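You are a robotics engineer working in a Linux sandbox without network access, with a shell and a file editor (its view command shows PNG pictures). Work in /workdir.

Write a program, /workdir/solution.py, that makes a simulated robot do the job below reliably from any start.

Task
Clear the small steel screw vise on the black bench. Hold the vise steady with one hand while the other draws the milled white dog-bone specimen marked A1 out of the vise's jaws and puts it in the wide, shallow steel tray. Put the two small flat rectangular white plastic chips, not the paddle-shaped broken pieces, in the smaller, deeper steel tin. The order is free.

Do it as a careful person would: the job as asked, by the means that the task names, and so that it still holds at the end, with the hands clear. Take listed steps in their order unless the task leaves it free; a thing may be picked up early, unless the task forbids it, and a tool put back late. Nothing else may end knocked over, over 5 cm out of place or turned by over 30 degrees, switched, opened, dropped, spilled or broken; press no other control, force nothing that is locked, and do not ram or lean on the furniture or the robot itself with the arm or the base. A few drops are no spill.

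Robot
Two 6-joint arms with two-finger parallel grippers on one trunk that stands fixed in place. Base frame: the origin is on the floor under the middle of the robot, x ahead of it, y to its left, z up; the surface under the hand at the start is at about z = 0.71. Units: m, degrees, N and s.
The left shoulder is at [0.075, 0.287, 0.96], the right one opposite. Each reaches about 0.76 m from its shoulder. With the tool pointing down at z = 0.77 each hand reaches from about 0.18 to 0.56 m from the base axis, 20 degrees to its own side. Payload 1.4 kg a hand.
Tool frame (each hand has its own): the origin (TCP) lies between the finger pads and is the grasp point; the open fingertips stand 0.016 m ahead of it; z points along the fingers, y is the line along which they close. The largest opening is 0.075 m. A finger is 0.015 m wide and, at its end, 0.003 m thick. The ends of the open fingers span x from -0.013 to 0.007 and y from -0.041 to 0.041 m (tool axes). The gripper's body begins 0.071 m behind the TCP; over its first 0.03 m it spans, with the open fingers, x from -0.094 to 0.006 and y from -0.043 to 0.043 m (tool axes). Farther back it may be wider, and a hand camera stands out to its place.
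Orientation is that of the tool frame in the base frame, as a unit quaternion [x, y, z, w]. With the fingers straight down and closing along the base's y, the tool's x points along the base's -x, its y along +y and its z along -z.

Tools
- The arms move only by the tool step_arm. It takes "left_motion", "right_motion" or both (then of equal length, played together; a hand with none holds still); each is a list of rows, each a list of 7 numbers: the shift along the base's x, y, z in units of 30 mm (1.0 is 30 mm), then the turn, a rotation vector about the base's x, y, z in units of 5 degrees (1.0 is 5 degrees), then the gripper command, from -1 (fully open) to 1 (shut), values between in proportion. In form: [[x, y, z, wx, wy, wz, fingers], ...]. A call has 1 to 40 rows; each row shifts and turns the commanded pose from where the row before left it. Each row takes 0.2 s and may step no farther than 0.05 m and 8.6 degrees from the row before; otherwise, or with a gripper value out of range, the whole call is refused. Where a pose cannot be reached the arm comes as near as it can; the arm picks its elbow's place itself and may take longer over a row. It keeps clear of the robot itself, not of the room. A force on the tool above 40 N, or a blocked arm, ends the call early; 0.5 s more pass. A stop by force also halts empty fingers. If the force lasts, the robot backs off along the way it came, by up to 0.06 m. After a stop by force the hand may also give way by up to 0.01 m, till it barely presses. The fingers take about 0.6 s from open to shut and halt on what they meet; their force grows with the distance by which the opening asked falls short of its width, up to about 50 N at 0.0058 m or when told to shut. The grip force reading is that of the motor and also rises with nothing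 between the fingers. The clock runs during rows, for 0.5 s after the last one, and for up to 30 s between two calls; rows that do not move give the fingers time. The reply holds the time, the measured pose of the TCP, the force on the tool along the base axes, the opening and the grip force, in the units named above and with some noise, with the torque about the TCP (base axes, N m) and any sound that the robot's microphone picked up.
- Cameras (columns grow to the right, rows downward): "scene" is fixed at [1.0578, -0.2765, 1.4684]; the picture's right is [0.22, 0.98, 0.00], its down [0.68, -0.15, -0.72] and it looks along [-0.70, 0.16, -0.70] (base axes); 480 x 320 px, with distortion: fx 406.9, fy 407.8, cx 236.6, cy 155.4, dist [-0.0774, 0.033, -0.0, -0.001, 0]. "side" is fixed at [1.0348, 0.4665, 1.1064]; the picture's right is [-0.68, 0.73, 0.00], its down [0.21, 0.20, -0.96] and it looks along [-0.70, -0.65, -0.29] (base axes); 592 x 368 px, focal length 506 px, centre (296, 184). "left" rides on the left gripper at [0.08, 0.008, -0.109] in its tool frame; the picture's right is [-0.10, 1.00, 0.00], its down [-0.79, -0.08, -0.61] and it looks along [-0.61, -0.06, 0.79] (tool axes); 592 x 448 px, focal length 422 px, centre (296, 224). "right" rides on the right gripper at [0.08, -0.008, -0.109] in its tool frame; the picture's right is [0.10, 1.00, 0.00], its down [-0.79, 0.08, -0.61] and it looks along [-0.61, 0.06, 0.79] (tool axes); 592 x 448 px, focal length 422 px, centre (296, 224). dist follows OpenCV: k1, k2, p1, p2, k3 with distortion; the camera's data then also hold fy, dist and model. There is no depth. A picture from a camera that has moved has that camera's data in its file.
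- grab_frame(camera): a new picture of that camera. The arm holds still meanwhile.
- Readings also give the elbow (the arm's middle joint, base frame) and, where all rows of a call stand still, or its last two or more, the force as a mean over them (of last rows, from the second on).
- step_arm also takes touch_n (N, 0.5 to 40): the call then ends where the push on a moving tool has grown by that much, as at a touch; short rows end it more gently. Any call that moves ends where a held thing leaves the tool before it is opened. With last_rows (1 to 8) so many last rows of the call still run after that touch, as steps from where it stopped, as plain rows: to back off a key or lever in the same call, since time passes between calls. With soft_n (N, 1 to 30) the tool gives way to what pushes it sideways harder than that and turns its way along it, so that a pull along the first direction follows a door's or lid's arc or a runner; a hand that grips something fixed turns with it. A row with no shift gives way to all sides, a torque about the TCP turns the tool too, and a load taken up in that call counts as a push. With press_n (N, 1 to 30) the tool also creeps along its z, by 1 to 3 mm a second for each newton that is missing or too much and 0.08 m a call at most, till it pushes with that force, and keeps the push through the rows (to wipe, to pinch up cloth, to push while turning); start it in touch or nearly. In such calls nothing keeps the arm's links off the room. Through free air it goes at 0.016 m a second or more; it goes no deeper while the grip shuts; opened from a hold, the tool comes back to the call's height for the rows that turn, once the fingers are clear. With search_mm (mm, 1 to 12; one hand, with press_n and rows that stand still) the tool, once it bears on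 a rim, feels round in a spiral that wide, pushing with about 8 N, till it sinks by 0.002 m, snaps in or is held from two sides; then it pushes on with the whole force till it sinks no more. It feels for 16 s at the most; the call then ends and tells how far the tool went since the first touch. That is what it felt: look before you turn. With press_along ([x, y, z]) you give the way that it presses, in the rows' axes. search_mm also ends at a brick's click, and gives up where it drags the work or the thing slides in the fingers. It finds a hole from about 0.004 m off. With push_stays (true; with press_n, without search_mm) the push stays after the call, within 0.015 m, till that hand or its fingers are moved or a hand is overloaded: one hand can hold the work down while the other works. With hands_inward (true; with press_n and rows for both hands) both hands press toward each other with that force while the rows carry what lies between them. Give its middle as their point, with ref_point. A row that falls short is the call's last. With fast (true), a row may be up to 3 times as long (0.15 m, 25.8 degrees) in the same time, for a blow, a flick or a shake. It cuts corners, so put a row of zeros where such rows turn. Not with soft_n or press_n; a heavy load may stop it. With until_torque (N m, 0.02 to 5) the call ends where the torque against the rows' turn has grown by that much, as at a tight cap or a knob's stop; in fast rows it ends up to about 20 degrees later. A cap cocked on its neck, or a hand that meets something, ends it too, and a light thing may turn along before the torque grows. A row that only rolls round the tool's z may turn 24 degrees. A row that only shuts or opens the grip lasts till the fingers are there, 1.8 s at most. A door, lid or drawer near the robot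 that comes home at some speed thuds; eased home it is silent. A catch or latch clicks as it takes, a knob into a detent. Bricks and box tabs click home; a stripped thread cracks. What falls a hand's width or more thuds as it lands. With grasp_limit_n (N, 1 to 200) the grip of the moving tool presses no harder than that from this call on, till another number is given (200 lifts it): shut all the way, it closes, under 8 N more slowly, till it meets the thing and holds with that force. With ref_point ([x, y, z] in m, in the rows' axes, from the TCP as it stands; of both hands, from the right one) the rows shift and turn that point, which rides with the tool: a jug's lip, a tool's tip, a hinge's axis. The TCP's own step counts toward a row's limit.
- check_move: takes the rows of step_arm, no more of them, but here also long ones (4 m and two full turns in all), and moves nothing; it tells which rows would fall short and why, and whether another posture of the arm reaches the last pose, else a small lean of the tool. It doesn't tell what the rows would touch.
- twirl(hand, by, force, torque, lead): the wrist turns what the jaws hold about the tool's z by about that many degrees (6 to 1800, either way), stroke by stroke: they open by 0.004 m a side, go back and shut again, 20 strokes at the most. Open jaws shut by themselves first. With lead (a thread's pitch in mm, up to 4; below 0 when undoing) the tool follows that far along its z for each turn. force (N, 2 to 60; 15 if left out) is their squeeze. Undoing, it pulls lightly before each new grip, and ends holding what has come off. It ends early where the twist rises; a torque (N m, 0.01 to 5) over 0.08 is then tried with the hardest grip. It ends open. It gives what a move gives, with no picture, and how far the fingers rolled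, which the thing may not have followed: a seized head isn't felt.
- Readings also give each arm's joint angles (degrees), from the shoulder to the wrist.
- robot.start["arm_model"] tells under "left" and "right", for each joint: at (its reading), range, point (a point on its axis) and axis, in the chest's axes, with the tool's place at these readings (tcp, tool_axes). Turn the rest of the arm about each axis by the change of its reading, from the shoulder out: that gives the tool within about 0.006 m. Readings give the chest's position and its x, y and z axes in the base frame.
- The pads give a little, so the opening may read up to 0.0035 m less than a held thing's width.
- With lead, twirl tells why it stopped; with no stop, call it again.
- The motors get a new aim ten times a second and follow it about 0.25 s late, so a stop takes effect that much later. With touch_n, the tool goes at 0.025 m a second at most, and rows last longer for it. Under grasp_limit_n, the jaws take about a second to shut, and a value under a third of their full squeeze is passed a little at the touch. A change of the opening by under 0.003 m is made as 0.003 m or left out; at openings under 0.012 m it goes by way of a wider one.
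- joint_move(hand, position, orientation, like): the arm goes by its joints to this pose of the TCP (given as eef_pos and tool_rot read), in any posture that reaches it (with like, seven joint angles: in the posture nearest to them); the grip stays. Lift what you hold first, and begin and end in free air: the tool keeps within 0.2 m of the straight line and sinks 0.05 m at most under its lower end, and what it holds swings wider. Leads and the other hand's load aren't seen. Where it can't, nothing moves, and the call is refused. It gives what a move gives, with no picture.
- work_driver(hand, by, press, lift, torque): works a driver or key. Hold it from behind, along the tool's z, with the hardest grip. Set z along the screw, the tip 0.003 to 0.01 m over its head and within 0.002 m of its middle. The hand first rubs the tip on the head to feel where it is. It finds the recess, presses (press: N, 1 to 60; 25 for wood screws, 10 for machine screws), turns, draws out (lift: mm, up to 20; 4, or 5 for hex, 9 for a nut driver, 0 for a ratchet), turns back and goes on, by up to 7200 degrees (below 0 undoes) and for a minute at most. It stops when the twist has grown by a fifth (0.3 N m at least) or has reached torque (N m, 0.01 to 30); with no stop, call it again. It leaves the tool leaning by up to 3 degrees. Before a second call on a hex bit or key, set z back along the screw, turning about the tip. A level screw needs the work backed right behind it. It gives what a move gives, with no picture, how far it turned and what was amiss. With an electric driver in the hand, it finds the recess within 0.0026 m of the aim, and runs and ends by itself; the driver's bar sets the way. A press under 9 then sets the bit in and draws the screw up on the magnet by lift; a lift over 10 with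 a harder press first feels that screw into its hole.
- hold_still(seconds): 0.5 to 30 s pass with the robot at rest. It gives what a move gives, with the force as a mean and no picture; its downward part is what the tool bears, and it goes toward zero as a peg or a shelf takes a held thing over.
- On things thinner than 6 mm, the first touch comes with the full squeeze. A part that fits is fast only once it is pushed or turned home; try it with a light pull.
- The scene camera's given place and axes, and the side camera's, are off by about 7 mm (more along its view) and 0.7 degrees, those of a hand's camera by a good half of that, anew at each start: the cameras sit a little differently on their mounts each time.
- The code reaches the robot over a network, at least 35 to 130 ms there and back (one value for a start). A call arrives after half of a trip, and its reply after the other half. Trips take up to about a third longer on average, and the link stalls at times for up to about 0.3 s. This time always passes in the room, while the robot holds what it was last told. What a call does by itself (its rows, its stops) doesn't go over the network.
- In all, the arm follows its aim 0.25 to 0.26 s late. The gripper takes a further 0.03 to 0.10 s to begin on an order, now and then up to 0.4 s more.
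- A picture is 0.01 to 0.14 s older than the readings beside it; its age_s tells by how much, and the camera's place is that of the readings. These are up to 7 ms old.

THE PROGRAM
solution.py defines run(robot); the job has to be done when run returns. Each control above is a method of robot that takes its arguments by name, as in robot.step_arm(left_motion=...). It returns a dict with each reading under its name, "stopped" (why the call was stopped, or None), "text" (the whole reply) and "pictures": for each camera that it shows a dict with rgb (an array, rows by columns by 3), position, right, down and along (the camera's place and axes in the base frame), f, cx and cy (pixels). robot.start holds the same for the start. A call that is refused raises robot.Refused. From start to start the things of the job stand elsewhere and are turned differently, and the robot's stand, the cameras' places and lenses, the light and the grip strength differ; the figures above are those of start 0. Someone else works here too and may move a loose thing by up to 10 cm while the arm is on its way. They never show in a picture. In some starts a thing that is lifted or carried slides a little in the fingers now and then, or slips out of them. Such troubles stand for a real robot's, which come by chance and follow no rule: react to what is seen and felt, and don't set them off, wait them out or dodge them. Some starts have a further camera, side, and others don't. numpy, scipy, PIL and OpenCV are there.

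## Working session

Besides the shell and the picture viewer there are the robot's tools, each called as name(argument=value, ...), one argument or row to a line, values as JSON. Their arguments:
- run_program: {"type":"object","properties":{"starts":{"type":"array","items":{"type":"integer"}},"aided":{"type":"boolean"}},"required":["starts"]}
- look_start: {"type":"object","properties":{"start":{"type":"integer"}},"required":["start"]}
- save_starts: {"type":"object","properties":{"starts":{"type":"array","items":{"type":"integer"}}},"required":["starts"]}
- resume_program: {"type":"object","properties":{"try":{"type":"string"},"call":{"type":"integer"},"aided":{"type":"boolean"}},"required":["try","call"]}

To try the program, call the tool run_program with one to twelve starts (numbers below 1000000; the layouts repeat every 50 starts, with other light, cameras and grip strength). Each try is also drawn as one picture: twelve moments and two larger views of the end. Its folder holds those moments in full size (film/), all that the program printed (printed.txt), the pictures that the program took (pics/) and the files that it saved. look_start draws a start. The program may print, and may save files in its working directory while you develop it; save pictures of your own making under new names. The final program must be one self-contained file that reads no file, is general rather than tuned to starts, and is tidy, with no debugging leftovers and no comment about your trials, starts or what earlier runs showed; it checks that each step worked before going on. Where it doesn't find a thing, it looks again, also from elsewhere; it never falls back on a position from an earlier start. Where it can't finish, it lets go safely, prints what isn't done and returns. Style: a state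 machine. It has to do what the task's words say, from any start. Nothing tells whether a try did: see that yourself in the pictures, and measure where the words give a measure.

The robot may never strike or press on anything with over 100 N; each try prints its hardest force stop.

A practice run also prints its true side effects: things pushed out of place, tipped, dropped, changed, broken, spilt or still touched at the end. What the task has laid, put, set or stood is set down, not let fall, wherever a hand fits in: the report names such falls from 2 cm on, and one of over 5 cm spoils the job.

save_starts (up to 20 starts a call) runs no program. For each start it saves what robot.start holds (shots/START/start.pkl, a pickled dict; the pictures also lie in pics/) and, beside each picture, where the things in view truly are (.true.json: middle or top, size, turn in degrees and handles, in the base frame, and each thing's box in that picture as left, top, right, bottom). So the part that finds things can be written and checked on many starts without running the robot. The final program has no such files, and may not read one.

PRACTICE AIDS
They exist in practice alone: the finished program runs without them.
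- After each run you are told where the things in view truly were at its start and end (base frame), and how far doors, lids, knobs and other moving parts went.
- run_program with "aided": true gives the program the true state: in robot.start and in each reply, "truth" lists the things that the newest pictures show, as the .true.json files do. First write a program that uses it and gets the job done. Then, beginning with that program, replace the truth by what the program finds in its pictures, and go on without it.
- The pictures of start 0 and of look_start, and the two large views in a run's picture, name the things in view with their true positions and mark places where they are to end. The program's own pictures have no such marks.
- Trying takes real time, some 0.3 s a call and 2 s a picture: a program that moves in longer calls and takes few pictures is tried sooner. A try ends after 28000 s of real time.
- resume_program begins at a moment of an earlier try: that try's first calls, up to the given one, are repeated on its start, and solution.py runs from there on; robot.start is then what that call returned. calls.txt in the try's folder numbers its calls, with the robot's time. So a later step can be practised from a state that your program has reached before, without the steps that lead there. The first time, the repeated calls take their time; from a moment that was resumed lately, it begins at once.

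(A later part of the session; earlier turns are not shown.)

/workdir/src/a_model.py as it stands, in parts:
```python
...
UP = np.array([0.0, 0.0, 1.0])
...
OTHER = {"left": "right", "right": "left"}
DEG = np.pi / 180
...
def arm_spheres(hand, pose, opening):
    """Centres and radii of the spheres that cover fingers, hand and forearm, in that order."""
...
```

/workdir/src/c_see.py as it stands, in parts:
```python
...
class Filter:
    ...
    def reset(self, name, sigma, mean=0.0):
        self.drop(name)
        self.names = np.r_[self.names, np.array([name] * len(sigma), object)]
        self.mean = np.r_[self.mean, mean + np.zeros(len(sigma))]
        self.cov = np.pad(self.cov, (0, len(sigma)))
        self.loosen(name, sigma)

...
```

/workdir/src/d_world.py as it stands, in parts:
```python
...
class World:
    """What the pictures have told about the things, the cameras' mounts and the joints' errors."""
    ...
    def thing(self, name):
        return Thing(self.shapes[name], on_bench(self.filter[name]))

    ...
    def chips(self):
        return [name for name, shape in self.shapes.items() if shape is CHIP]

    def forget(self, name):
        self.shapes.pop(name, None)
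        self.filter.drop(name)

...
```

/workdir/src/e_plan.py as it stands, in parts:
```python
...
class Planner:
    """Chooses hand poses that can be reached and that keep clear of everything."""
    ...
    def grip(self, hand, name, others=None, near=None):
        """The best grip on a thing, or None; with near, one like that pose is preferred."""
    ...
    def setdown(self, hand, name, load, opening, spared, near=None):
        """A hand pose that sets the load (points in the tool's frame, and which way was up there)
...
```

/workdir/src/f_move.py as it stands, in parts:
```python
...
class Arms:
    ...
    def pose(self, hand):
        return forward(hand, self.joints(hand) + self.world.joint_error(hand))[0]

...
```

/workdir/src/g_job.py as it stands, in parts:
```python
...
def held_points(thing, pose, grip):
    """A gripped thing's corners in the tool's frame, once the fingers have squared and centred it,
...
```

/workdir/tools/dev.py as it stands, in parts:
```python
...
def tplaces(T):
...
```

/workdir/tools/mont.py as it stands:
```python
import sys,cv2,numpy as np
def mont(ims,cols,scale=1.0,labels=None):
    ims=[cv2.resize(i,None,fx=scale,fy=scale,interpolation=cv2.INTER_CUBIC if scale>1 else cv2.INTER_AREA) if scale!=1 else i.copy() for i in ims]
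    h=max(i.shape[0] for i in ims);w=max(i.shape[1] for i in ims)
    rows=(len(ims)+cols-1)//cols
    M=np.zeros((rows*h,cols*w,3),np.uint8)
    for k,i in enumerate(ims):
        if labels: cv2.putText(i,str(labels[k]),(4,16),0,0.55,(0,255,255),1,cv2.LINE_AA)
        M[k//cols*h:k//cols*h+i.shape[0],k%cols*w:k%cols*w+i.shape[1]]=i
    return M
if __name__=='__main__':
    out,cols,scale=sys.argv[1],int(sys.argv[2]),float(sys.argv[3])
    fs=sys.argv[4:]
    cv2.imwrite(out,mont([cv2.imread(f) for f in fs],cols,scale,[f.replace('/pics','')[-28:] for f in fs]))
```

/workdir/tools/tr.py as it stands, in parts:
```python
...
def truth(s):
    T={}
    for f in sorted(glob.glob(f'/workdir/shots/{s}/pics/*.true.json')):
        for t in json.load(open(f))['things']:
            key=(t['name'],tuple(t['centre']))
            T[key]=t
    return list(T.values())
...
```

```bash
cd /workdir && cat src/g_job.py; cat tools/dev.py tools/collect.py tools/tr.py; cat /tmp/obs.py; ls runs
```

```text
# ------------------------------------------------------------------------------------ the job

HOVER = 0.05
TRIES = 6
LOOK_DISTANCE = {"tray": 0.38, "tin": 0.33, "vise": 0.3, "specimen": 0.28, "chip": 0.27}


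def kind_of(name):
    return name.split()[0]


class Job:
    """The state machine. Each state is a method that returns the next one."""

    def __init__(self, robot):
        self.cameras = list(robot.start["pictures"])
        self.world = World(self.cameras)
        self.arms = Arms(robot, self.world)
        self.planner = Planner(self.world)
        self.left_to_do = Counter(specimen=1, chip=2)
        self.tries = Counter()
        self.seen_by = {hand: set() for hand in HANDS}
        self.unsearched = None
        self.name = self.hand = self.holder = self.load = None
        self.drawn = False
        self.put_at = []

    def run(self):
        state = self.calibrate
        while state:
            try:
                state = state()
            except Setback as trouble:
                print(f"Setback: {trouble}.")
                state = self.recover

    # Looking

    def picture(self, hand):
        """Takes a picture with a hand's camera; gives the names of the things that it shows."""
        wanted = {"tray", "tin", "vise", "chip"}
        if self.left_to_do["specimen"] and not (self.load and self.name == "specimen"):
            wanted.add("specimen")
        view = self.arms.view(hand)
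        seen = self.world.observe(view, wanted)
        self.seen_by[hand] |= seen
        if self.unsearched is not None:
            self.unsearched = self.unsearched[~self.world.covers(view, self.unsearched)]
        return seen

    def look(self, hand, target, distance, bearing=None):
        if OTHER[hand] != self.holder:
            self.arms.park(OTHER[hand])
        pose = self.planner.viewpoint(hand, target, distance, self.arms.spheres(OTHER[hand]), bearing)
        if pose is None:
            return set()
        self.arms.travel(**{hand: pose})
        return self.picture(hand)

    def known(self, kind):
        return [name for name in self.world.shapes if kind_of(name) == kind]

    def find(self, kind, hand):
        """Has a hand's camera find a thing: where it was last seen, then ever farther from there."""
        def found():
            return any(name in self.seen_by[side] for name in self.known(kind) for side in HANDS)

        hint = self.world.last_seen.get(kind, np.array([0.5, 0.15 * SIDE[hand], BENCH]))
        bearings = [None, -65 * DEG * SIDE[hand], 30 * DEG * SIDE[hand]]
        if kind == "specimen":
            bearings = [-60 * DEG * SIDE[hand], -85 * DEG * SIDE[hand], 20 * DEG * SIDE[hand]]
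        for bearing in bearings:
            self.unsearched = np.array([(x, y, BENCH) for x in np.arange(0.34, 0.74, 0.04)
                                        for y in np.arange(-0.48, 0.46, 0.04)])
            target, looker = hint, hand
            for _ in range(12):
                if found() or not len(self.unsearched):
                    break
                self.look(looker, target, LOOK_DISTANCE[kind], bearing)
                self.unsearched = self.unsearched[np.linalg.norm(self.unsearched - target, axis=1) > 0.03]
                if len(self.unsearched):
                    target = self.unsearched[np.linalg.norm(self.unsearched - hint, axis=1).argmin()]
                    looker = hand if target[1] * SIDE[hand] > -0.12 or self.holder else OTHER[hand]
        self.unsearched = None
        if not found():
            raise Setback(f"no {kind} was found")

    def acquaint(self, hand, name):
        """Lets a hand see a thing from well above before it goes near."""
        if name not in self.seen_by[hand]:
            self.look(hand, self.world.thing(name).pose.p, LOOK_DISTANCE[kind_of(name)])

    def approach(self, hand, name, plan):
        """Hovers over plan(near)'s pose, looks again and plans again till the pose stays put."""
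        goal = None
        for _ in range(5):
            if name not in self.world.shapes:
                raise Setback(f"the {kind_of(name)} is no longer where it was")
            last, goal = goal, plan(goal.pose if goal else None)
            if goal is None:
                raise Setback(f"the {hand} hand has no way to the {kind_of(name)}")
            hover = shifted(goal.pose, (HOVER + 0.03 * bool(self.load)) * UP)
            if last and np.linalg.norm((last.pose.p - goal.pose.p)[:2]) < 0.02 and \
                    np.linalg.norm(turn_between(last.pose.R, goal.pose.R)) < 10 * DEG:
                if not self.load:
                    self.arms.fingers(hand, goal.opening)
                self.arms.settle(hand, hover, 0.004)
                return goal
            self.arms.travel(**{hand: hover})
            self.picture(hand)
        raise Setback(f"the {kind_of(name)} does not stay put")

    # States

    def calibrate(self):
        """Checks the hands' cameras against the fingers and gets an overview."""
        for hand in HANDS:
            self.arms.asked[hand] = WIDEST
        self.arms.park(*HANDS)
        for hand in HANDS:
            for yaw in (0, 25, 50):
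                if yaw:
                    swing = turn(yaw * DEG * SIDE[hand] * UP)
                    self.arms.travel(**{hand: Pose(PARKED[hand].p - [yaw / 1000, 0, 0], swing @ PARKED[hand].R)})
                if self.world.calibrate(self.arms.view(hand)):
                    break
        for camera in self.cameras:
            if camera not in HANDS:
                self.world.observe(self.arms.view(camera), {"tray", "tin", "vise"})
        return self.choose

    def choose(self):
        """Picks what to do next; things that have given trouble wait for the others."""
        open_kinds = [kind for kind in ("specimen", "chip")
                      if self.left_to_do[kind] and self.tries[kind] < TRIES]
        if not open_kinds:
            return self.finish
        kind = min(open_kinds, key=lambda kind: self.tries[kind] // 2)
        self.tries[kind] += 1
        return self.prepare_specimen if kind == "specimen" else self.prepare_chip

    def prepare_specimen(self):
        self.find("tray", "right")
        if "vise" not in self.world.shapes:
            self.find("vise", "right")
        if "specimen" not in self.world.last_seen:
            vise = self.world.thing("vise").pose
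            self.world.last_seen["specimen"] = vise.p + 0.08 * vise.R[:, 0]
            self.planner.crowded_from = vise.p[0] + 0.1
        self.find("specimen", "right")
        self.name = "specimen"
        for self.hand in ("right", "left"):
            if self.planner.grip(self.hand, "specimen"):
                return self.take if self.drawn else self.hold_vise
        raise Setback("neither hand can grip the specimen")

    def hold_vise(self):
        """The other hand takes hold of the vise's body, leaving room for the one that draws."""
        holder = OTHER[self.hand]
        if holder == "left":
            self.find("tin", holder)
        self.find("vise", holder)
        self.acquaint(holder, "vise")
        self.arms.park(self.hand)

        def plan(near):
            draw = "specimen" in self.world.shapes and self.planner.grip(self.hand, "specimen")
            if not draw:
                raise Setback("the specimen is no longer within reach")
            centres, radii = arm_spheres(self.hand, draw.pose, draw.opening)
            swept = np.vstack([centres + lift * UP for lift in (0, 0.05, 0.11)]), np.tile(radii, 3)
            return self.planner.grip(holder, "vise", swept, near)

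        grip = self.approach(holder, "vise", plan)
        self.arms.descend(holder, grip.pose)
        self.arms.fingers(holder, 0.0, grasp_limit_n=20)
        if abs(self.arms.opening(holder) - grip.width + 0.001) > 0.005:
            raise Setback("the fingers missed the vise")
        self.holder = holder
        return self.take

    def prepare_chip(self):
        self.find("tin", "left")
        self.find("chip", "left")
        self.hand = "left"
        self.arms.park("right")
        grips = {name: self.planner.grip("left", name) for name in self.world.chips()}
        if not any(grips.values()):
            raise Setback("no chip can be gripped")
        self.name = min((name for name in grips if grips[name]), key=lambda name: grips[name].cost)
        return self.take

    def take(self):
        """Grips the chosen thing and draws it up and clear."""
        hand, name = self.hand, self.name
        self.acquaint(hand, name)
        others = self.arms.spheres(OTHER[hand])
        grip = self.approach(hand, name, lambda near: self.planner.grip(hand, name, others, near))
        thing = self.world.thing(name)
        self.arms.descend(hand, grip.pose, touch=not thing.shape.upright)
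        self.arms.fingers(hand, 0.0, grasp_limit_n=20)
        pose = self.arms.pose(hand)
        self.load = held_points(thing, pose, grip)
        self.world.last_seen[kind_of(name)] = thing.pose.p
        self.world.forget(name)
        self.arms.rise(hand)
        self.picture(hand)
        self.check_load(grip.width)
        self.width = grip.width
        self.drawn |= name == "specimen"
        return self.put

    def check_load(self, width):
        if abs(self.arms.opening(self.hand) - width + 0.001) > 0.004:
            raise Setback(f"the {kind_of(self.name)} is not in the fingers")

    def put(self):
        """Sets the held thing down inside its container."""
        hand, kind = self.hand, kind_of(self.name)
        box, opening = "tray" if kind == "specimen" else "tin", self.width + 0.012
        others = self.arms.spheres(OTHER[hand])

        def plan(near):
            pose = self.planner.setdown(hand, box, self.load, opening, (others, self.put_at), near)
            return pose and Grip(pose, opening, self.width, 0)

        goal = self.approach(hand, box, plan)
        self.arms.descend(hand, goal.pose)
        self.check_load(self.width)
        self.arms.fingers(hand, opening)
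        self.put_at.append(to_base(self.arms.pose(hand), self.load[0]).mean(0))
        self.load = None
        self.left_to_do[kind] -= 1
        self.tries[kind] = 0
        self.arms.rise(hand)
        self.arms.fingers(hand, WIDEST)
        self.picture(hand)
        return self.let_go

    def let_go(self):
        """Opens the hands and takes them up."""
        for hand in HANDS:
            if self.arms.asked[hand] == 0:
                self.arms.fingers(hand, min(self.arms.opening(hand) + 0.014, WIDEST))
            self.arms.rise(hand)
            self.arms.asked[hand] = WIDEST
        self.holder = self.load = None
        return self.choose

    def recover(self):
        return self.let_go

    def finish(self):
        self.arms.park(*HANDS)
        for kind, count in self.left_to_do.items():
            if count:
                print(f"Not done: {count} {kind} still to be put away.")


def held_points(thing, pose, grip):
    """A gripped thing's corners in the tool's frame, once the fingers have squared and centred it,
    and which way is up in that frame."""
    signs = np.array(list(np.ndindex(2, 2, 2))) * 2 - 1
    corners = to_base(thing.pose, thing.shape.box_middle + thing.shape.box_half * signs)
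    axes = np.vstack([thing.pose.R.T, -thing.pose.R.T]) @ pose.R
    square = turn(np.cross(axes[axes[:, 1].argmax()], [0, 1, 0]))
    points = ((corners - pose.p) @ pose.R - [0, 0, 0.01]) @ square.T + [0, 0, 0.01]
    return points - points.mean(0) * [0, 1, 0], square @ pose.R[2]


def run(robot):
    Job(robot).run()
import sys,pickle,glob,time;sys.path.insert(0,'/workdir/tools')
exec(''.join(open(f).read() for f in sorted(glob.glob('/workdir/src/[a-y]_*.py'))))
from mont import mont
np.set_printoptions(precision=3,suppress=True,linewidth=220)
def mkview(L):
    r,c,p=L[:3]
    J={h:inverse(h,Pose(np.array(r[h+'_eef_pos']),Rotation.from_quat(r[h+'_tool_rot']).as_matrix()))[0] for h in HANDS}
    v=View(c,p,J,{h:r[h+'_grip_width'] for h in HANDS});v.rgb=p['rgb'];return v
KIND={'lower grip':'vise','steel sample tray':'tray','scrap tin':'tin','plastic offcut':'chip','dog-bone specimen':'specimen'}
def tplaces(T):
    out=[]
    for t in T or []:
        k=KIND.get(t['name'])
        if not k:continue
        c=np.array(t['centre'][:2]);y=t['yaw']*DEG
        if k=='vise':y+=np.pi/2
        if k=='specimen':
            o=[u for u in T if u['name']=='specimen half']
            if o:d=np.array(o[0]['centre'][:2])-c;y=np.arctan2(d[1],d[0]);c=c+d/2
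            else:y=y+np.pi/2 if t['tilt']>45 else y+np.pi;c=c+.025*heading(np.array(y))[:2]
        out.append((k,np.r_[c,y]))
    return out
def canvas(v):
    im=cv2.cvtColor(np.clip(v.gray,0,255).astype(np.uint8),cv2.COLOR_GRAY2BGR);im[v.free==0,0]=110;return im
def drawfit(im,w,v,f,label=''):
    cam=w.camera(v,f.mean);th=Thing(f.shape,on_bench(f.mean[-4:-1]));o,_=w.visible(v,th,'')
    U=v.project(cam,to_base(th.pose,o[0]))
    for u,s,m in zip(U,f.shown,f.matched):
        if s:cv2.circle(im,(int(u[0]*8),int(u[1]*8)),9,(0,220,0) if m else (0,0,255),-1,cv2.LINE_AA,3)
    if label:cv2.putText(im,label,tuple(int(a) for a in U.mean(0)),0,.45,(0,255,255),1,cv2.LINE_AA)
import pickle
def tool_turn(yaw,tilt,lean):
    return Rotation.from_euler("ZYX",np.stack([yaw,-tilt,lean],-1)).as_matrix()@np.diag([-1.,1,-1])
AIM=unit(np.array([-.454,0,.891]))
def run(robot):
    rng=np.random.default_rng(0);log=[];S={'r':robot.start}
    def rp(h): return Pose(np.array(S['r'][h+'_eef_pos']),Rotation.from_quat(S['r'][h+'_tool_rot']).as_matrix())
    def rows(h,goal,g=-1):
        a=rp(h);qa=inverse(h,a)[0];qb=inverse(h,goal)[0]
        for n in range(1,39):
            t=np.linspace(0,1,n+1)[:,None];P=forward(h,qa+(qb-qa)*t)[0]
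            P.p[:,2]=np.maximum(P.p[:,2],a.p[2]+(goal.p[2]-a.p[2])*t[:,0])
            d=np.diff(P.p,axis=0);w=turn_between(P.R[:-1],P.R[1:])
            if np.linalg.norm(d,axis=1).max()<.045 and np.linalg.norm(w,axis=1).max()<8*DEG:break
        return np.c_[d/.03,w/DEG/5,np.full(n,g)].tolist()
    def go(g=-1,**goals):
        R={h:rows(h,p,g) for h,p in goals.items()};n=max(map(len,R.values()))+1
        S['r']=robot.step_arm(**{h+'_motion':r+[[0]*6+[g]]*(n-len(r)) for h,r in R.items()})
        for h,p in goals.items(): print(h,n,np.round((rp(h).p-p.p)*1e3),np.round(turn_between(p.R,rp(h).R)/DEG,1),S['r']['stopped'],S['r']['clock'])
    def grab(c,tag):
        r=robot.grab_frame(camera=c);log.append((dict(S['r'],pictures=None),c,r['pictures'][c],r.get('truth'),tag))
    def viewpoint(h,target,dist,az=None,off=25):
        N=4000;d=target-shoulder(h);a0=np.arctan2(d[1],d[0]);az=a0 if az is None else az
        want=heading(np.array(az))*np.sin(off*DEG)-UP*np.cos(off*DEG)
        yaw=rng.uniform(-100,100,N)*DEG;tilt=rng.uniform(-25,40,N)*DEG;lean=rng.uniform(-25,25,N)*DEG
        R=tool_turn(a0+yaw,tilt,lean);ray=R@AIM;P=Pose(target-dist*ray-R@CAMERA_PLACE[h],R)
        q,sp=inverse(h,P)
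        c=dot(ray-want,ray-want)+.3*(tilt**2+lean**2)+.02*yaw**2+100*np.maximum(.02-sp,0)+100*np.maximum(.82-P.p[:,2],0)
        return pick(P,c.argmin())
    park={h:Pose(np.array([.22,.42*s,.93]),tool_turn(100*DEG*s,0,0)) for h,s in SIDE.items()}
    go(**park)
    for c in('left','right','scene','side'):
        if c in robot.start['pictures']:grab(c,'park')
    T={}
    for L in [robot.start['truth']]+[l[3] for l in log]:
        for t in L or []:T[t['name'],round(t['centre'][0],2),round(t['centre'][1],2)]=t
    def at(n): return [np.r_[t['centre'][:2],.72] for t in T.values() if t['name']==n]
    V=at('lower grip')[0]
    for p in at('steel sample tray'):go(right=viewpoint('right',p,.36));grab('right','tray')
    go(right=viewpoint('right',V+[.05,0,0],.33,60*DEG,35));grab('right','vise')
    go(right=viewpoint('right',V+[.1,0,0],.26,45*DEG,35));grab('right','specimen')
    go(right=park['right'],left=viewpoint('left',at('scrap tin')[0],.33));grab('left','tin')
    go(left=viewpoint('left',V,.32));grab('left','vise')
    for p in at('plastic offcut'):go(left=viewpoint('left',p,.26));grab('left','chip')
    pickle.dump(log,open('log.pkl','wb'))
import json,glob,pickle
def truth(s):
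    T={}
    for f in sorted(glob.glob(f'/workdir/shots/{s}/pics/*.true.json')):
        for t in json.load(open(f))['things']:
            key=(t['name'],tuple(t['centre']))
            T[key]=t
    return list(T.values())
def start(s): return pickle.load(open(f'/workdir/shots/{s}/start.pkl','rb'))
exec(open('/workdir/tools/dev.py').read())
cv2.setNumThreads(1);from tr import truth
for s in map(int,sys.argv[1:]):
    Ls=pickle.load(open(f'runs/007_start{s}/log.pkl','rb'));w=World(['left','right','scene','side'])
    print(s,[w.calibrate(mkview(L)) for L in Ls[:2]],w.filter['left'][:3]*1e3,w.filter['right'][:3]*1e3);out='';t0=time.time()
    for k,L in enumerate(Ls[2:]):
        v=mkview(L);before=set(w.shapes);seen=w.observe(v,{'tray','tin','vise'}|({'chip','specimen'} if k>1 else set()));TP=tplaces(L[3])+tplaces(truth(s))
        out+=f' |{k}'+''.join(f' {n[:2]+n[5:]*(n[0]=="c")}{"L" if w.shapes[n] is LYING else "C" if w.shapes[n] is CLAMPED else ""}:{min(np.linalg.norm(w.filter[n][:2]-t[:2]) for kk,t in TP if kk==kind_of(n))*1e3:.0f}' for n in sorted(seen))+''.join(' -'+n for n in before-set(w.shapes))
    print('  ',out,round(time.time()-t0))
003_start5
004_start0
005_start23
006_start27
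006_start9
007_start1
007_start11
007_start15
007_start2
007_start20
007_start24
007_start25
007_start3
007_start5
007_start8
```

View /workdir/start0/pics/000_scene.png

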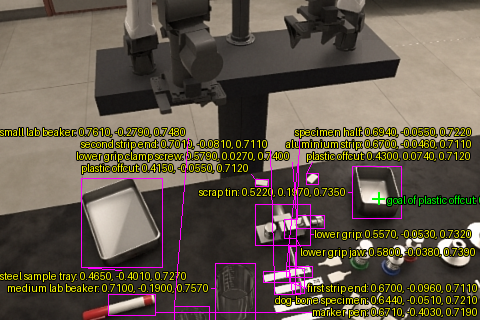

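View /workdir/start0/pics/000_side.png

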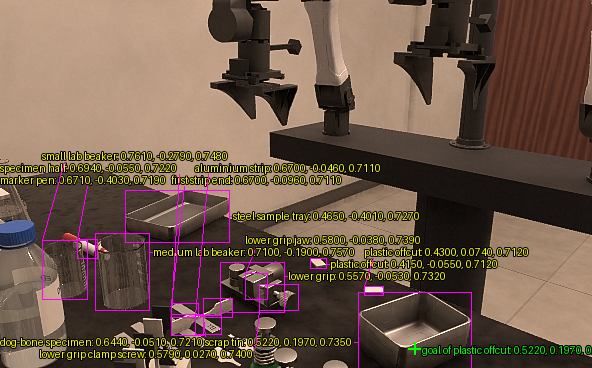

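```bash
cd /workdir && cat > tools/plantest.py <<'E'
exec(open('/workdir/tools/dev.py').read())
cv2.setNumThreads(1);from tr import truth
def world_of(s):
    w=World(['left','right']);n=0
    seen=[]
    for k,p in tplaces(truth(s)):
        if any(k==kk and np.linalg.norm(p[:2]-pp[:2])<.01 for kk,pp in seen):continue
        seen.append((k,p));name=k
        if k=='chip':n+=1;name=f'chip {n}'
        w.shapes[name]=SHAPES[k][0] if not(k=='specimen' and s==5) else LYING
        w.filter.reset(name,[1e-3]*3,p)
    return w
def desc(g):
    if g is None:return 'NONE'
    R=g.pose.R;a=Rotation.from_matrix(R@np.diag([-1.,1,-1])).as_euler('ZXY')/DEG
    return f'c{g.cost:.1f} w{g.width*1e3:.0f} y{a[0]:.0f} l{a[1]:.0f} t{-a[2]:.0f}'
if __name__=='__main__':
  for s in map(int,sys.argv[1:]):
    w=world_of(s);P=Planner(w);t0=time.time();out=f'{s} V{w.filter["vise"][:2]}'
    P.crowded_from=w.filter['vise'][0]+.1
    if 'specimen' in w.shapes:
      for hand in('right','left'):
        d=P.grip(hand,'specimen');out+=f' | {hand[0]} draw '+desc(d)
        if d:
            c,r=arm_spheres(hand,d.pose,d.opening);sw=np.vstack([c+l*UP for l in(0,.05,.11)]),np.tile(r,3)
            h=P.grip(OTHER[hand],'vise',sw);out+=' hold '+desc(h)
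            if h:
                o=arm_spheres(OTHER[hand],h.pose,h.width)
                out+=' redraw '+desc(P.grip(hand,'specimen',o))
                th=w.thing('specimen');ld=held_points(th,d.pose,d);sh=w.shapes.pop('specimen')
                p=P.setdown(hand,'tray',ld,.014,(o,[]));out+=' put '+desc(p and Grip(p,0,0,0));w.shapes['specimen']=sh
                break
    w.forget('specimen')
    for n in w.chips():
        g=P.grip('left',n);out+=f' | {n} '+desc(g)
        if g:
            ld=held_points(w.thing(n),g.pose,g);p=P.setdown('left','tin',ld,g.width+.012,(None,[]));out+=' put '+desc(p and Grip(p,0,0,0))
    print(out,round(time.time()-t0,1),flush=True)
E
export OMP_NUM_THREADS=1 OPENBLAS_NUM_THREADS=1; (python3 tools/plantest.py $(seq 0 14) > /tmp/p1 2>&1 & python3 tools/plantest.py $(seq 15 29) > /tmp/p2 2>&1; wait); cat /tmp/p1 /tmp/p2
```

```text
0 V[ 0.557 -0.053] | r draw c0.5 w2 y-1 l-0 t39 hold NONE | l draw c2.9 w2 y-15 l-5 t47 hold c2.1 w46 y-92 l-1 t-27 redraw c7.3 w2 y-24 l-13 t47 put NONE | chip 1 c0.1 w18 y-115 l-0 t1 put c0.0 w0 y64 l5 t17 | chip 2 c0.0 w18 y-55 l0 t-1 put c0.0 w0 y-88 l-9 t14 7.0
1 V[ 0.507 -0.003] | r draw c0.4 w2 y-1 l0 t33 hold NONE | l draw c0.3 w2 y-5 l-2 t32 hold NONE | chip 1 c0.0 w18 y-60 l0 t0 put c0.0 w0 y54 l3 t17 | chip 2 c0.8 w30 y-2 l0 t29 put c0.0 w0 y49 l0 t30 7.7
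2 V[ 0.557 -0.003] | r draw c1.1 w2 y2 l3 t43 hold c3.7 w46 y92 l1 t-33 redraw c5.4 w2 y11 l14 t39 put c0.0 w0 y21 l2 t42 | chip 1 c0.1 w18 y-75 l0 t8 put c0.0 w0 y56 l3 t20 | chip 2 c1.4 w30 y97 l0 t-19 put c0.0 w0 y72 l5 t9 5.6
3 V[0.557 0.047] | r draw c3.6 w2 y10 l10 t46 hold c2.2 w46 y92 l-2 t-25 redraw c10.1 w2 y22 l19 t45 put c0.0 w0 y49 l4 t45 | chip 1 c4.0 w18 y40 l0 t29 put c0.0 w0 y56 l-3 t30 | chip 2 c0.3 w18 y-63 l0 t19 put c0.0 w0 y56 l-1 t24 5.3
4 V[ 0.507 -0.003] | r draw c0.3 w2 y-2 l2 t33 hold NONE | l draw c0.3 w2 y-6 l-0 t33 hold NONE | chip 1 c0.0 w18 y0 l0 t1 put c0.0 w0 y86 l7 t16 | chip 2 c0.1 w18 y31 l0 t-1 put c0.0 w0 y-81 l-1 t16 7.3
5 V[ 0.607 -0.003] | r draw NONE | l draw NONE | chip 1 c0.1 w18 y8 l0 t14 put c0.0 w0 y4 l2 t21 | chip 2 NONE 1.2
6 V[ 0.507 -0.003] | r draw c0.4 w2 y-1 l0 t33 hold NONE | l draw c0.3 w2 y-5 l-2 t32 hold NONE | chip 1 c0.3 w18 y3 l0 t20 put c0.0 w0 y74 l-4 t27 | chip 2 c0.2 w18 y-12 l0 t22 put c0.0 w0 y77 l-1 t26 7.3
7 V[ 0.557 -0.053] | r draw c0.5 w2 y-1 l0 t38 hold NONE | l draw c3.1 w2 y-9 l-9 t45 hold c1.9 w46 y-89 l0 t-25 redraw c9.8 w2 y-26 l-14 t46 put NONE | chip 1 c0.1 w18 y-96 l0 t-2 put c0.0 w0 y-6 l-1 t16 | chip 2 c0.0 w18 y-73 l0 t0 put c0.0 w0 y-3 l-2 t16 7.0
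8 V[0.557 0.047] | r draw c3.5 w2 y7 l9 t47 hold c2.2 w46 y92 l0 t-28 redraw c8.5 w2 y20 l15 t47 put c0.0 w0 y60 l0 t46 | chip 1 c0.8 w30 y-14 l0 t27 put c0.0 w0 y-83 l1 t27 | chip 2 c0.2 w18 y-124 l0 t-6 put c0.0 w0 y-74 l-7 t15 5.2
9 V[ 0.557 -0.003] | r draw c1.0 w2 y2 l3 t43 hold c3.8 w46 y92 l2 t-33 redraw c5.4 w2 y10 l12 t39 put c0.0 w0 y-13 l-2 t43 | chip 1 c0.1 w18 y-92 l0 t-1 put c0.0 w0 y-13 l-6 t16 | chip 2 c0.0 w18 y-42 l0 t0 put c0.0 w0 y-35 l2 t16 5.1
10 V[ 0.507 -0.003] | r draw c0.3 w2 y-2 l2 t33 hold NONE | l draw c0.3 w2 y-6 l-0 t33 hold c3.7 w46 y-90 l-0 t-25 redraw c6.7 w2 y2 l-15 t26 put NONE | chip 1 c0.5 w30 y63 l0 t1 put c0.0 w0 y19 l1 t12 | chip 2 c0.2 w18 y50 l0 t-0 put c0.0 w0 y11 l6 t16 7.7
11 V[ 0.557 -0.003] | r draw c1.0 w2 y2 l3 t43 hold c3.8 w46 y92 l2 t-33 redraw c5.4 w2 y10 l12 t39 put c0.0 w0 y54 l7 t43 | chip 1 c0.2 w18 y-106 l0 t-1 put c0.0 w0 y83 l0 t15 | chip 2 c0.3 w18 y-113 l0 t-3 put c0.0 w0 y77 l7 t15 5.3
12 V[ 0.507 -0.003] | r draw c0.3 w2 y-2 l2 t33 hold NONE | l draw c0.3 w2 y-6 l-0 t33 hold NONE | chip 1 c0.1 w18 y-40 l0 t13 put c0.0 w0 y6 l1 t20 | chip 2 c0.3 w18 y-58 l0 t17 put c0.0 w0 y5 l3 t20 7.4
13 V[ 0.557 -0.003] | r draw c1.0 w2 y2 l3 t43 hold NONE | l draw c0.8 w2 y-5 l-4 t42 hold c2.9 w46 y-92 l1 t-30 redraw c4.6 w2 y-15 l-7 t42 put NONE | chip 1 c0.2 w18 y48 l0 t-2 put c0.0 w0 y8 l5 t15 | chip 2 c0.2 w18 y53 l0 t3 put c0.0 w0 y15 l2 t18 6.6
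14 V[ 0.557 -0.003] | r draw c1.0 w2 y2 l3 t43 hold c3.8 w46 y92 l2 t-33 redraw c5.4 w2 y10 l12 t39 put c0.0 w0 y-48 l-3 t42 | chip 1 c0.1 w18 y-96 l0 t-1 put c0.0 w0 y-33 l-0 t16 | chip 2 c2.6 w18 y-21 l0 t27 put c0.0 w0 y-31 l-1 t26 4.4
15 V[ 0.507 -0.003] | r draw c0.4 w2 y-1 l0 t33 hold NONE | l draw c0.3 w2 y-7 l-2 t33 hold c3.2 w46 y-90 l1 t-25 redraw c6.0 w2 y3 l-15 t25 put NONE | chip 1 c0.1 w18 y-59 l0 t3 put c0.0 w0 y10 l3 t18 | chip 2 c0.3 w18 y12 l0 t24 put c0.0 w0 y5 l1 t25 8.4
16 V[ 0.557 -0.053] | r draw c0.5 w2 y-1 l0 t38 hold NONE | l draw c3.1 w2 y-9 l-9 t45 hold c1.7 w46 y-92 l1 t-26 redraw c7.8 w2 y-22 l-16 t45 put NONE | chip 1 c0.9 w30 y-54 l0 t25 put c0.0 w0 y-24 l-0 t26 | chip 2 c0.0 w18 y-24 l0 t4 put c0.0 w0 y-16 l-6 t17 7.6
17 V[ 0.507 -0.053] | r draw c0.3 w2 y-2 l1 t33 hold NONE | l draw c0.6 w2 y-8 l-3 t38 hold c5.4 w46 y-88 l3 t-23 redraw c5.8 w2 y2 l-14 t33 put NONE | chip 1 c0.0 w18 y-14 l0 t-1 put c0.0 w0 y7 l4 t16 | chip 2 c1.0 w30 y31 l0 t37 put c0.0 w0 y16 l1 t31 7.9
18 V[0.557 0.047] | r draw c3.4 w2 y10 l9 t45 hold c2.3 w46 y91 l-3 t-24 redraw NONE put c0.0 w0 y41 l1 t44 | chip 1 c0.2 w18 y-32 l0 t19 put c0.0 w0 y-72 l-5 t21 | chip 2 c0.1 w18 y29 l0 t1 put c0.0 w0 y-69 l-9 t15 5.9
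19 V[ 0.557 -0.003] | r draw c1.0 w2 y2 l3 t43 hold c3.8 w46 y92 l2 t-33 redraw c5.4 w2 y10 l12 t39 put c0.0 w0 y-3 l-0 t43 | chip 1 c0.2 w18 y51 l0 t-2 put c0.0 w0 y-23 l-6 t15 | chip 2 c1.0 w18 y-75 l0 t41 put c0.0 w0 y-30 l1 t31 5.7
20 V[ 0.557 -0.053] | r draw c0.5 w2 y-1 l0 t38 hold NONE | l draw c2.8 w2 y-15 l-7 t46 hold c1.8 w46 y-92 l1 t-25 redraw c9.3 w2 y-19 l-16 t46 put NONE | chip 1 c0.1 w18 y-80 l0 t11 put c0.0 w0 y-77 l-2 t19 | chip 2 c0.2 w18 y-52 l-0 t12 put c0.0 w0 y-67 l-3 t21 7.5
21 V[ 0.557 -0.003] | r draw c1.0 w2 y2 l3 t43 hold c3.9 w46 y92 l2 t-33 redraw c5.3 w2 y11 l11 t40 put c0.0 w0 y-16 l-5 t42 | chip 1 c0.1 w18 y-99 l0 t-1 put c0.0 w0 y34 l-1 t16 | chip 2 c7.9 w30 y-93 l0 t46 put c0.0 w0 y37 l2 t32 5.1
22 V[ 0.507 -0.003] | r draw c0.3 w2 y-2 l2 t33 hold NONE | l draw c0.3 w2 y-6 l-0 t33 hold c3.7 w46 y-90 l-0 t-25 redraw c6.7 w2 y2 l-15 t26 put c0.0 w0 y-21 l-28 t36 | chip 1 c0.0 w18 y-54 l0 t-1 put c0.0 w0 y-57 l-4 t16 | chip 2 c0.0 w18 y-26 l0 t0 put c0.0 w0 y-44 l-5 t17 7.7
23 V[0.607 0.047] | r draw NONE | l draw c2.8 w2 y-11 l-5 t47 hold NONE | chip 1 c0.0 w18 y-40 l0 t-1 put c0.0 w0 y-67 l-10 t15 | chip 2 c0.0 w18 y-31 l0 t5 put c0.0 w0 y-73 l-3 t18 3.2
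24 V[ 0.607 -0.053] | r draw c2.9 w2 y6 l3 t47 hold NONE | l draw NONE | chip 1 c0.1 w18 y36 l0 t5 put c0.0 w0 y42 l-5 t18 | chip 2 c0.2 w18 y64 l0 t2 put c0.0 w0 y45 l-7 t17 2.6
25 V[ 0.557 -0.053] | r draw c0.5 w2 y-1 l0 t38 hold NONE | l draw c3.1 w2 y-9 l-9 t45 hold NONE | chip 1 c0.0 w18 y5 l0 t0 put c0.0 w0 y30 l6 t15 | chip 2 NONE 5.9
26 V[0.557 0.047] | r draw c3.6 w2 y10 l10 t46 hold c2.1 w46 y92 l2 t-26 redraw c10.4 w2 y22 l20 t46 put c0.0 w0 y-19 l-0 t45 | chip 1 c0.1 w18 y-65 l0 t-1 put c0.0 w0 y-32 l1 t16 | chip 2 c1.9 w30 y-32 l0 t27 put c0.0 w0 y-23 l-1 t25 4.8
27 V[ 0.557 -0.003] | r draw c1.0 w2 y2 l3 t43 hold NONE | l draw c0.8 w2 y-5 l-4 t42 hold c2.9 w46 y-91 l-0 t-30 redraw c4.7 w2 y-18 l-6 t42 put NONE | chip 1 c0.6 w30 y-129 l-0 t-2 put c0.0 w0 y-84 l-2 t14 | chip 2 c1.4 w18 y-32 l0 t14 put c0.0 w0 y-74 l-4 t22 7.3
28 V[0.507 0.047] | r draw c0.6 w2 y-1 l2 t41 hold NONE | l draw c0.3 w2 y-3 l-0 t31 hold NONE | chip 1 c0.2 w18 y66 l0 t10 put c0.0 w0 y-9 l2 t19 | chip 2 c0.2 w18 y-8 l0 t21 put c0.0 w0 y2 l0 t23 6.5
29 V[0.557 0.047] | r draw c3.5 w2 y13 l11 t47 hold c1.8 w46 y92 l3 t-26 redraw c11.7 w2 y22 l17 t48 put c0.0 w0 y50 l2 t45 | chip 1 c0.0 w18 y-7 l0 t2 put c0.0 w0 y-4 l5 t17 | chip 2 c0.0 w18 y-16 l0 t6 put c0.0 w0 y15 l-3 t18 4.8
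```

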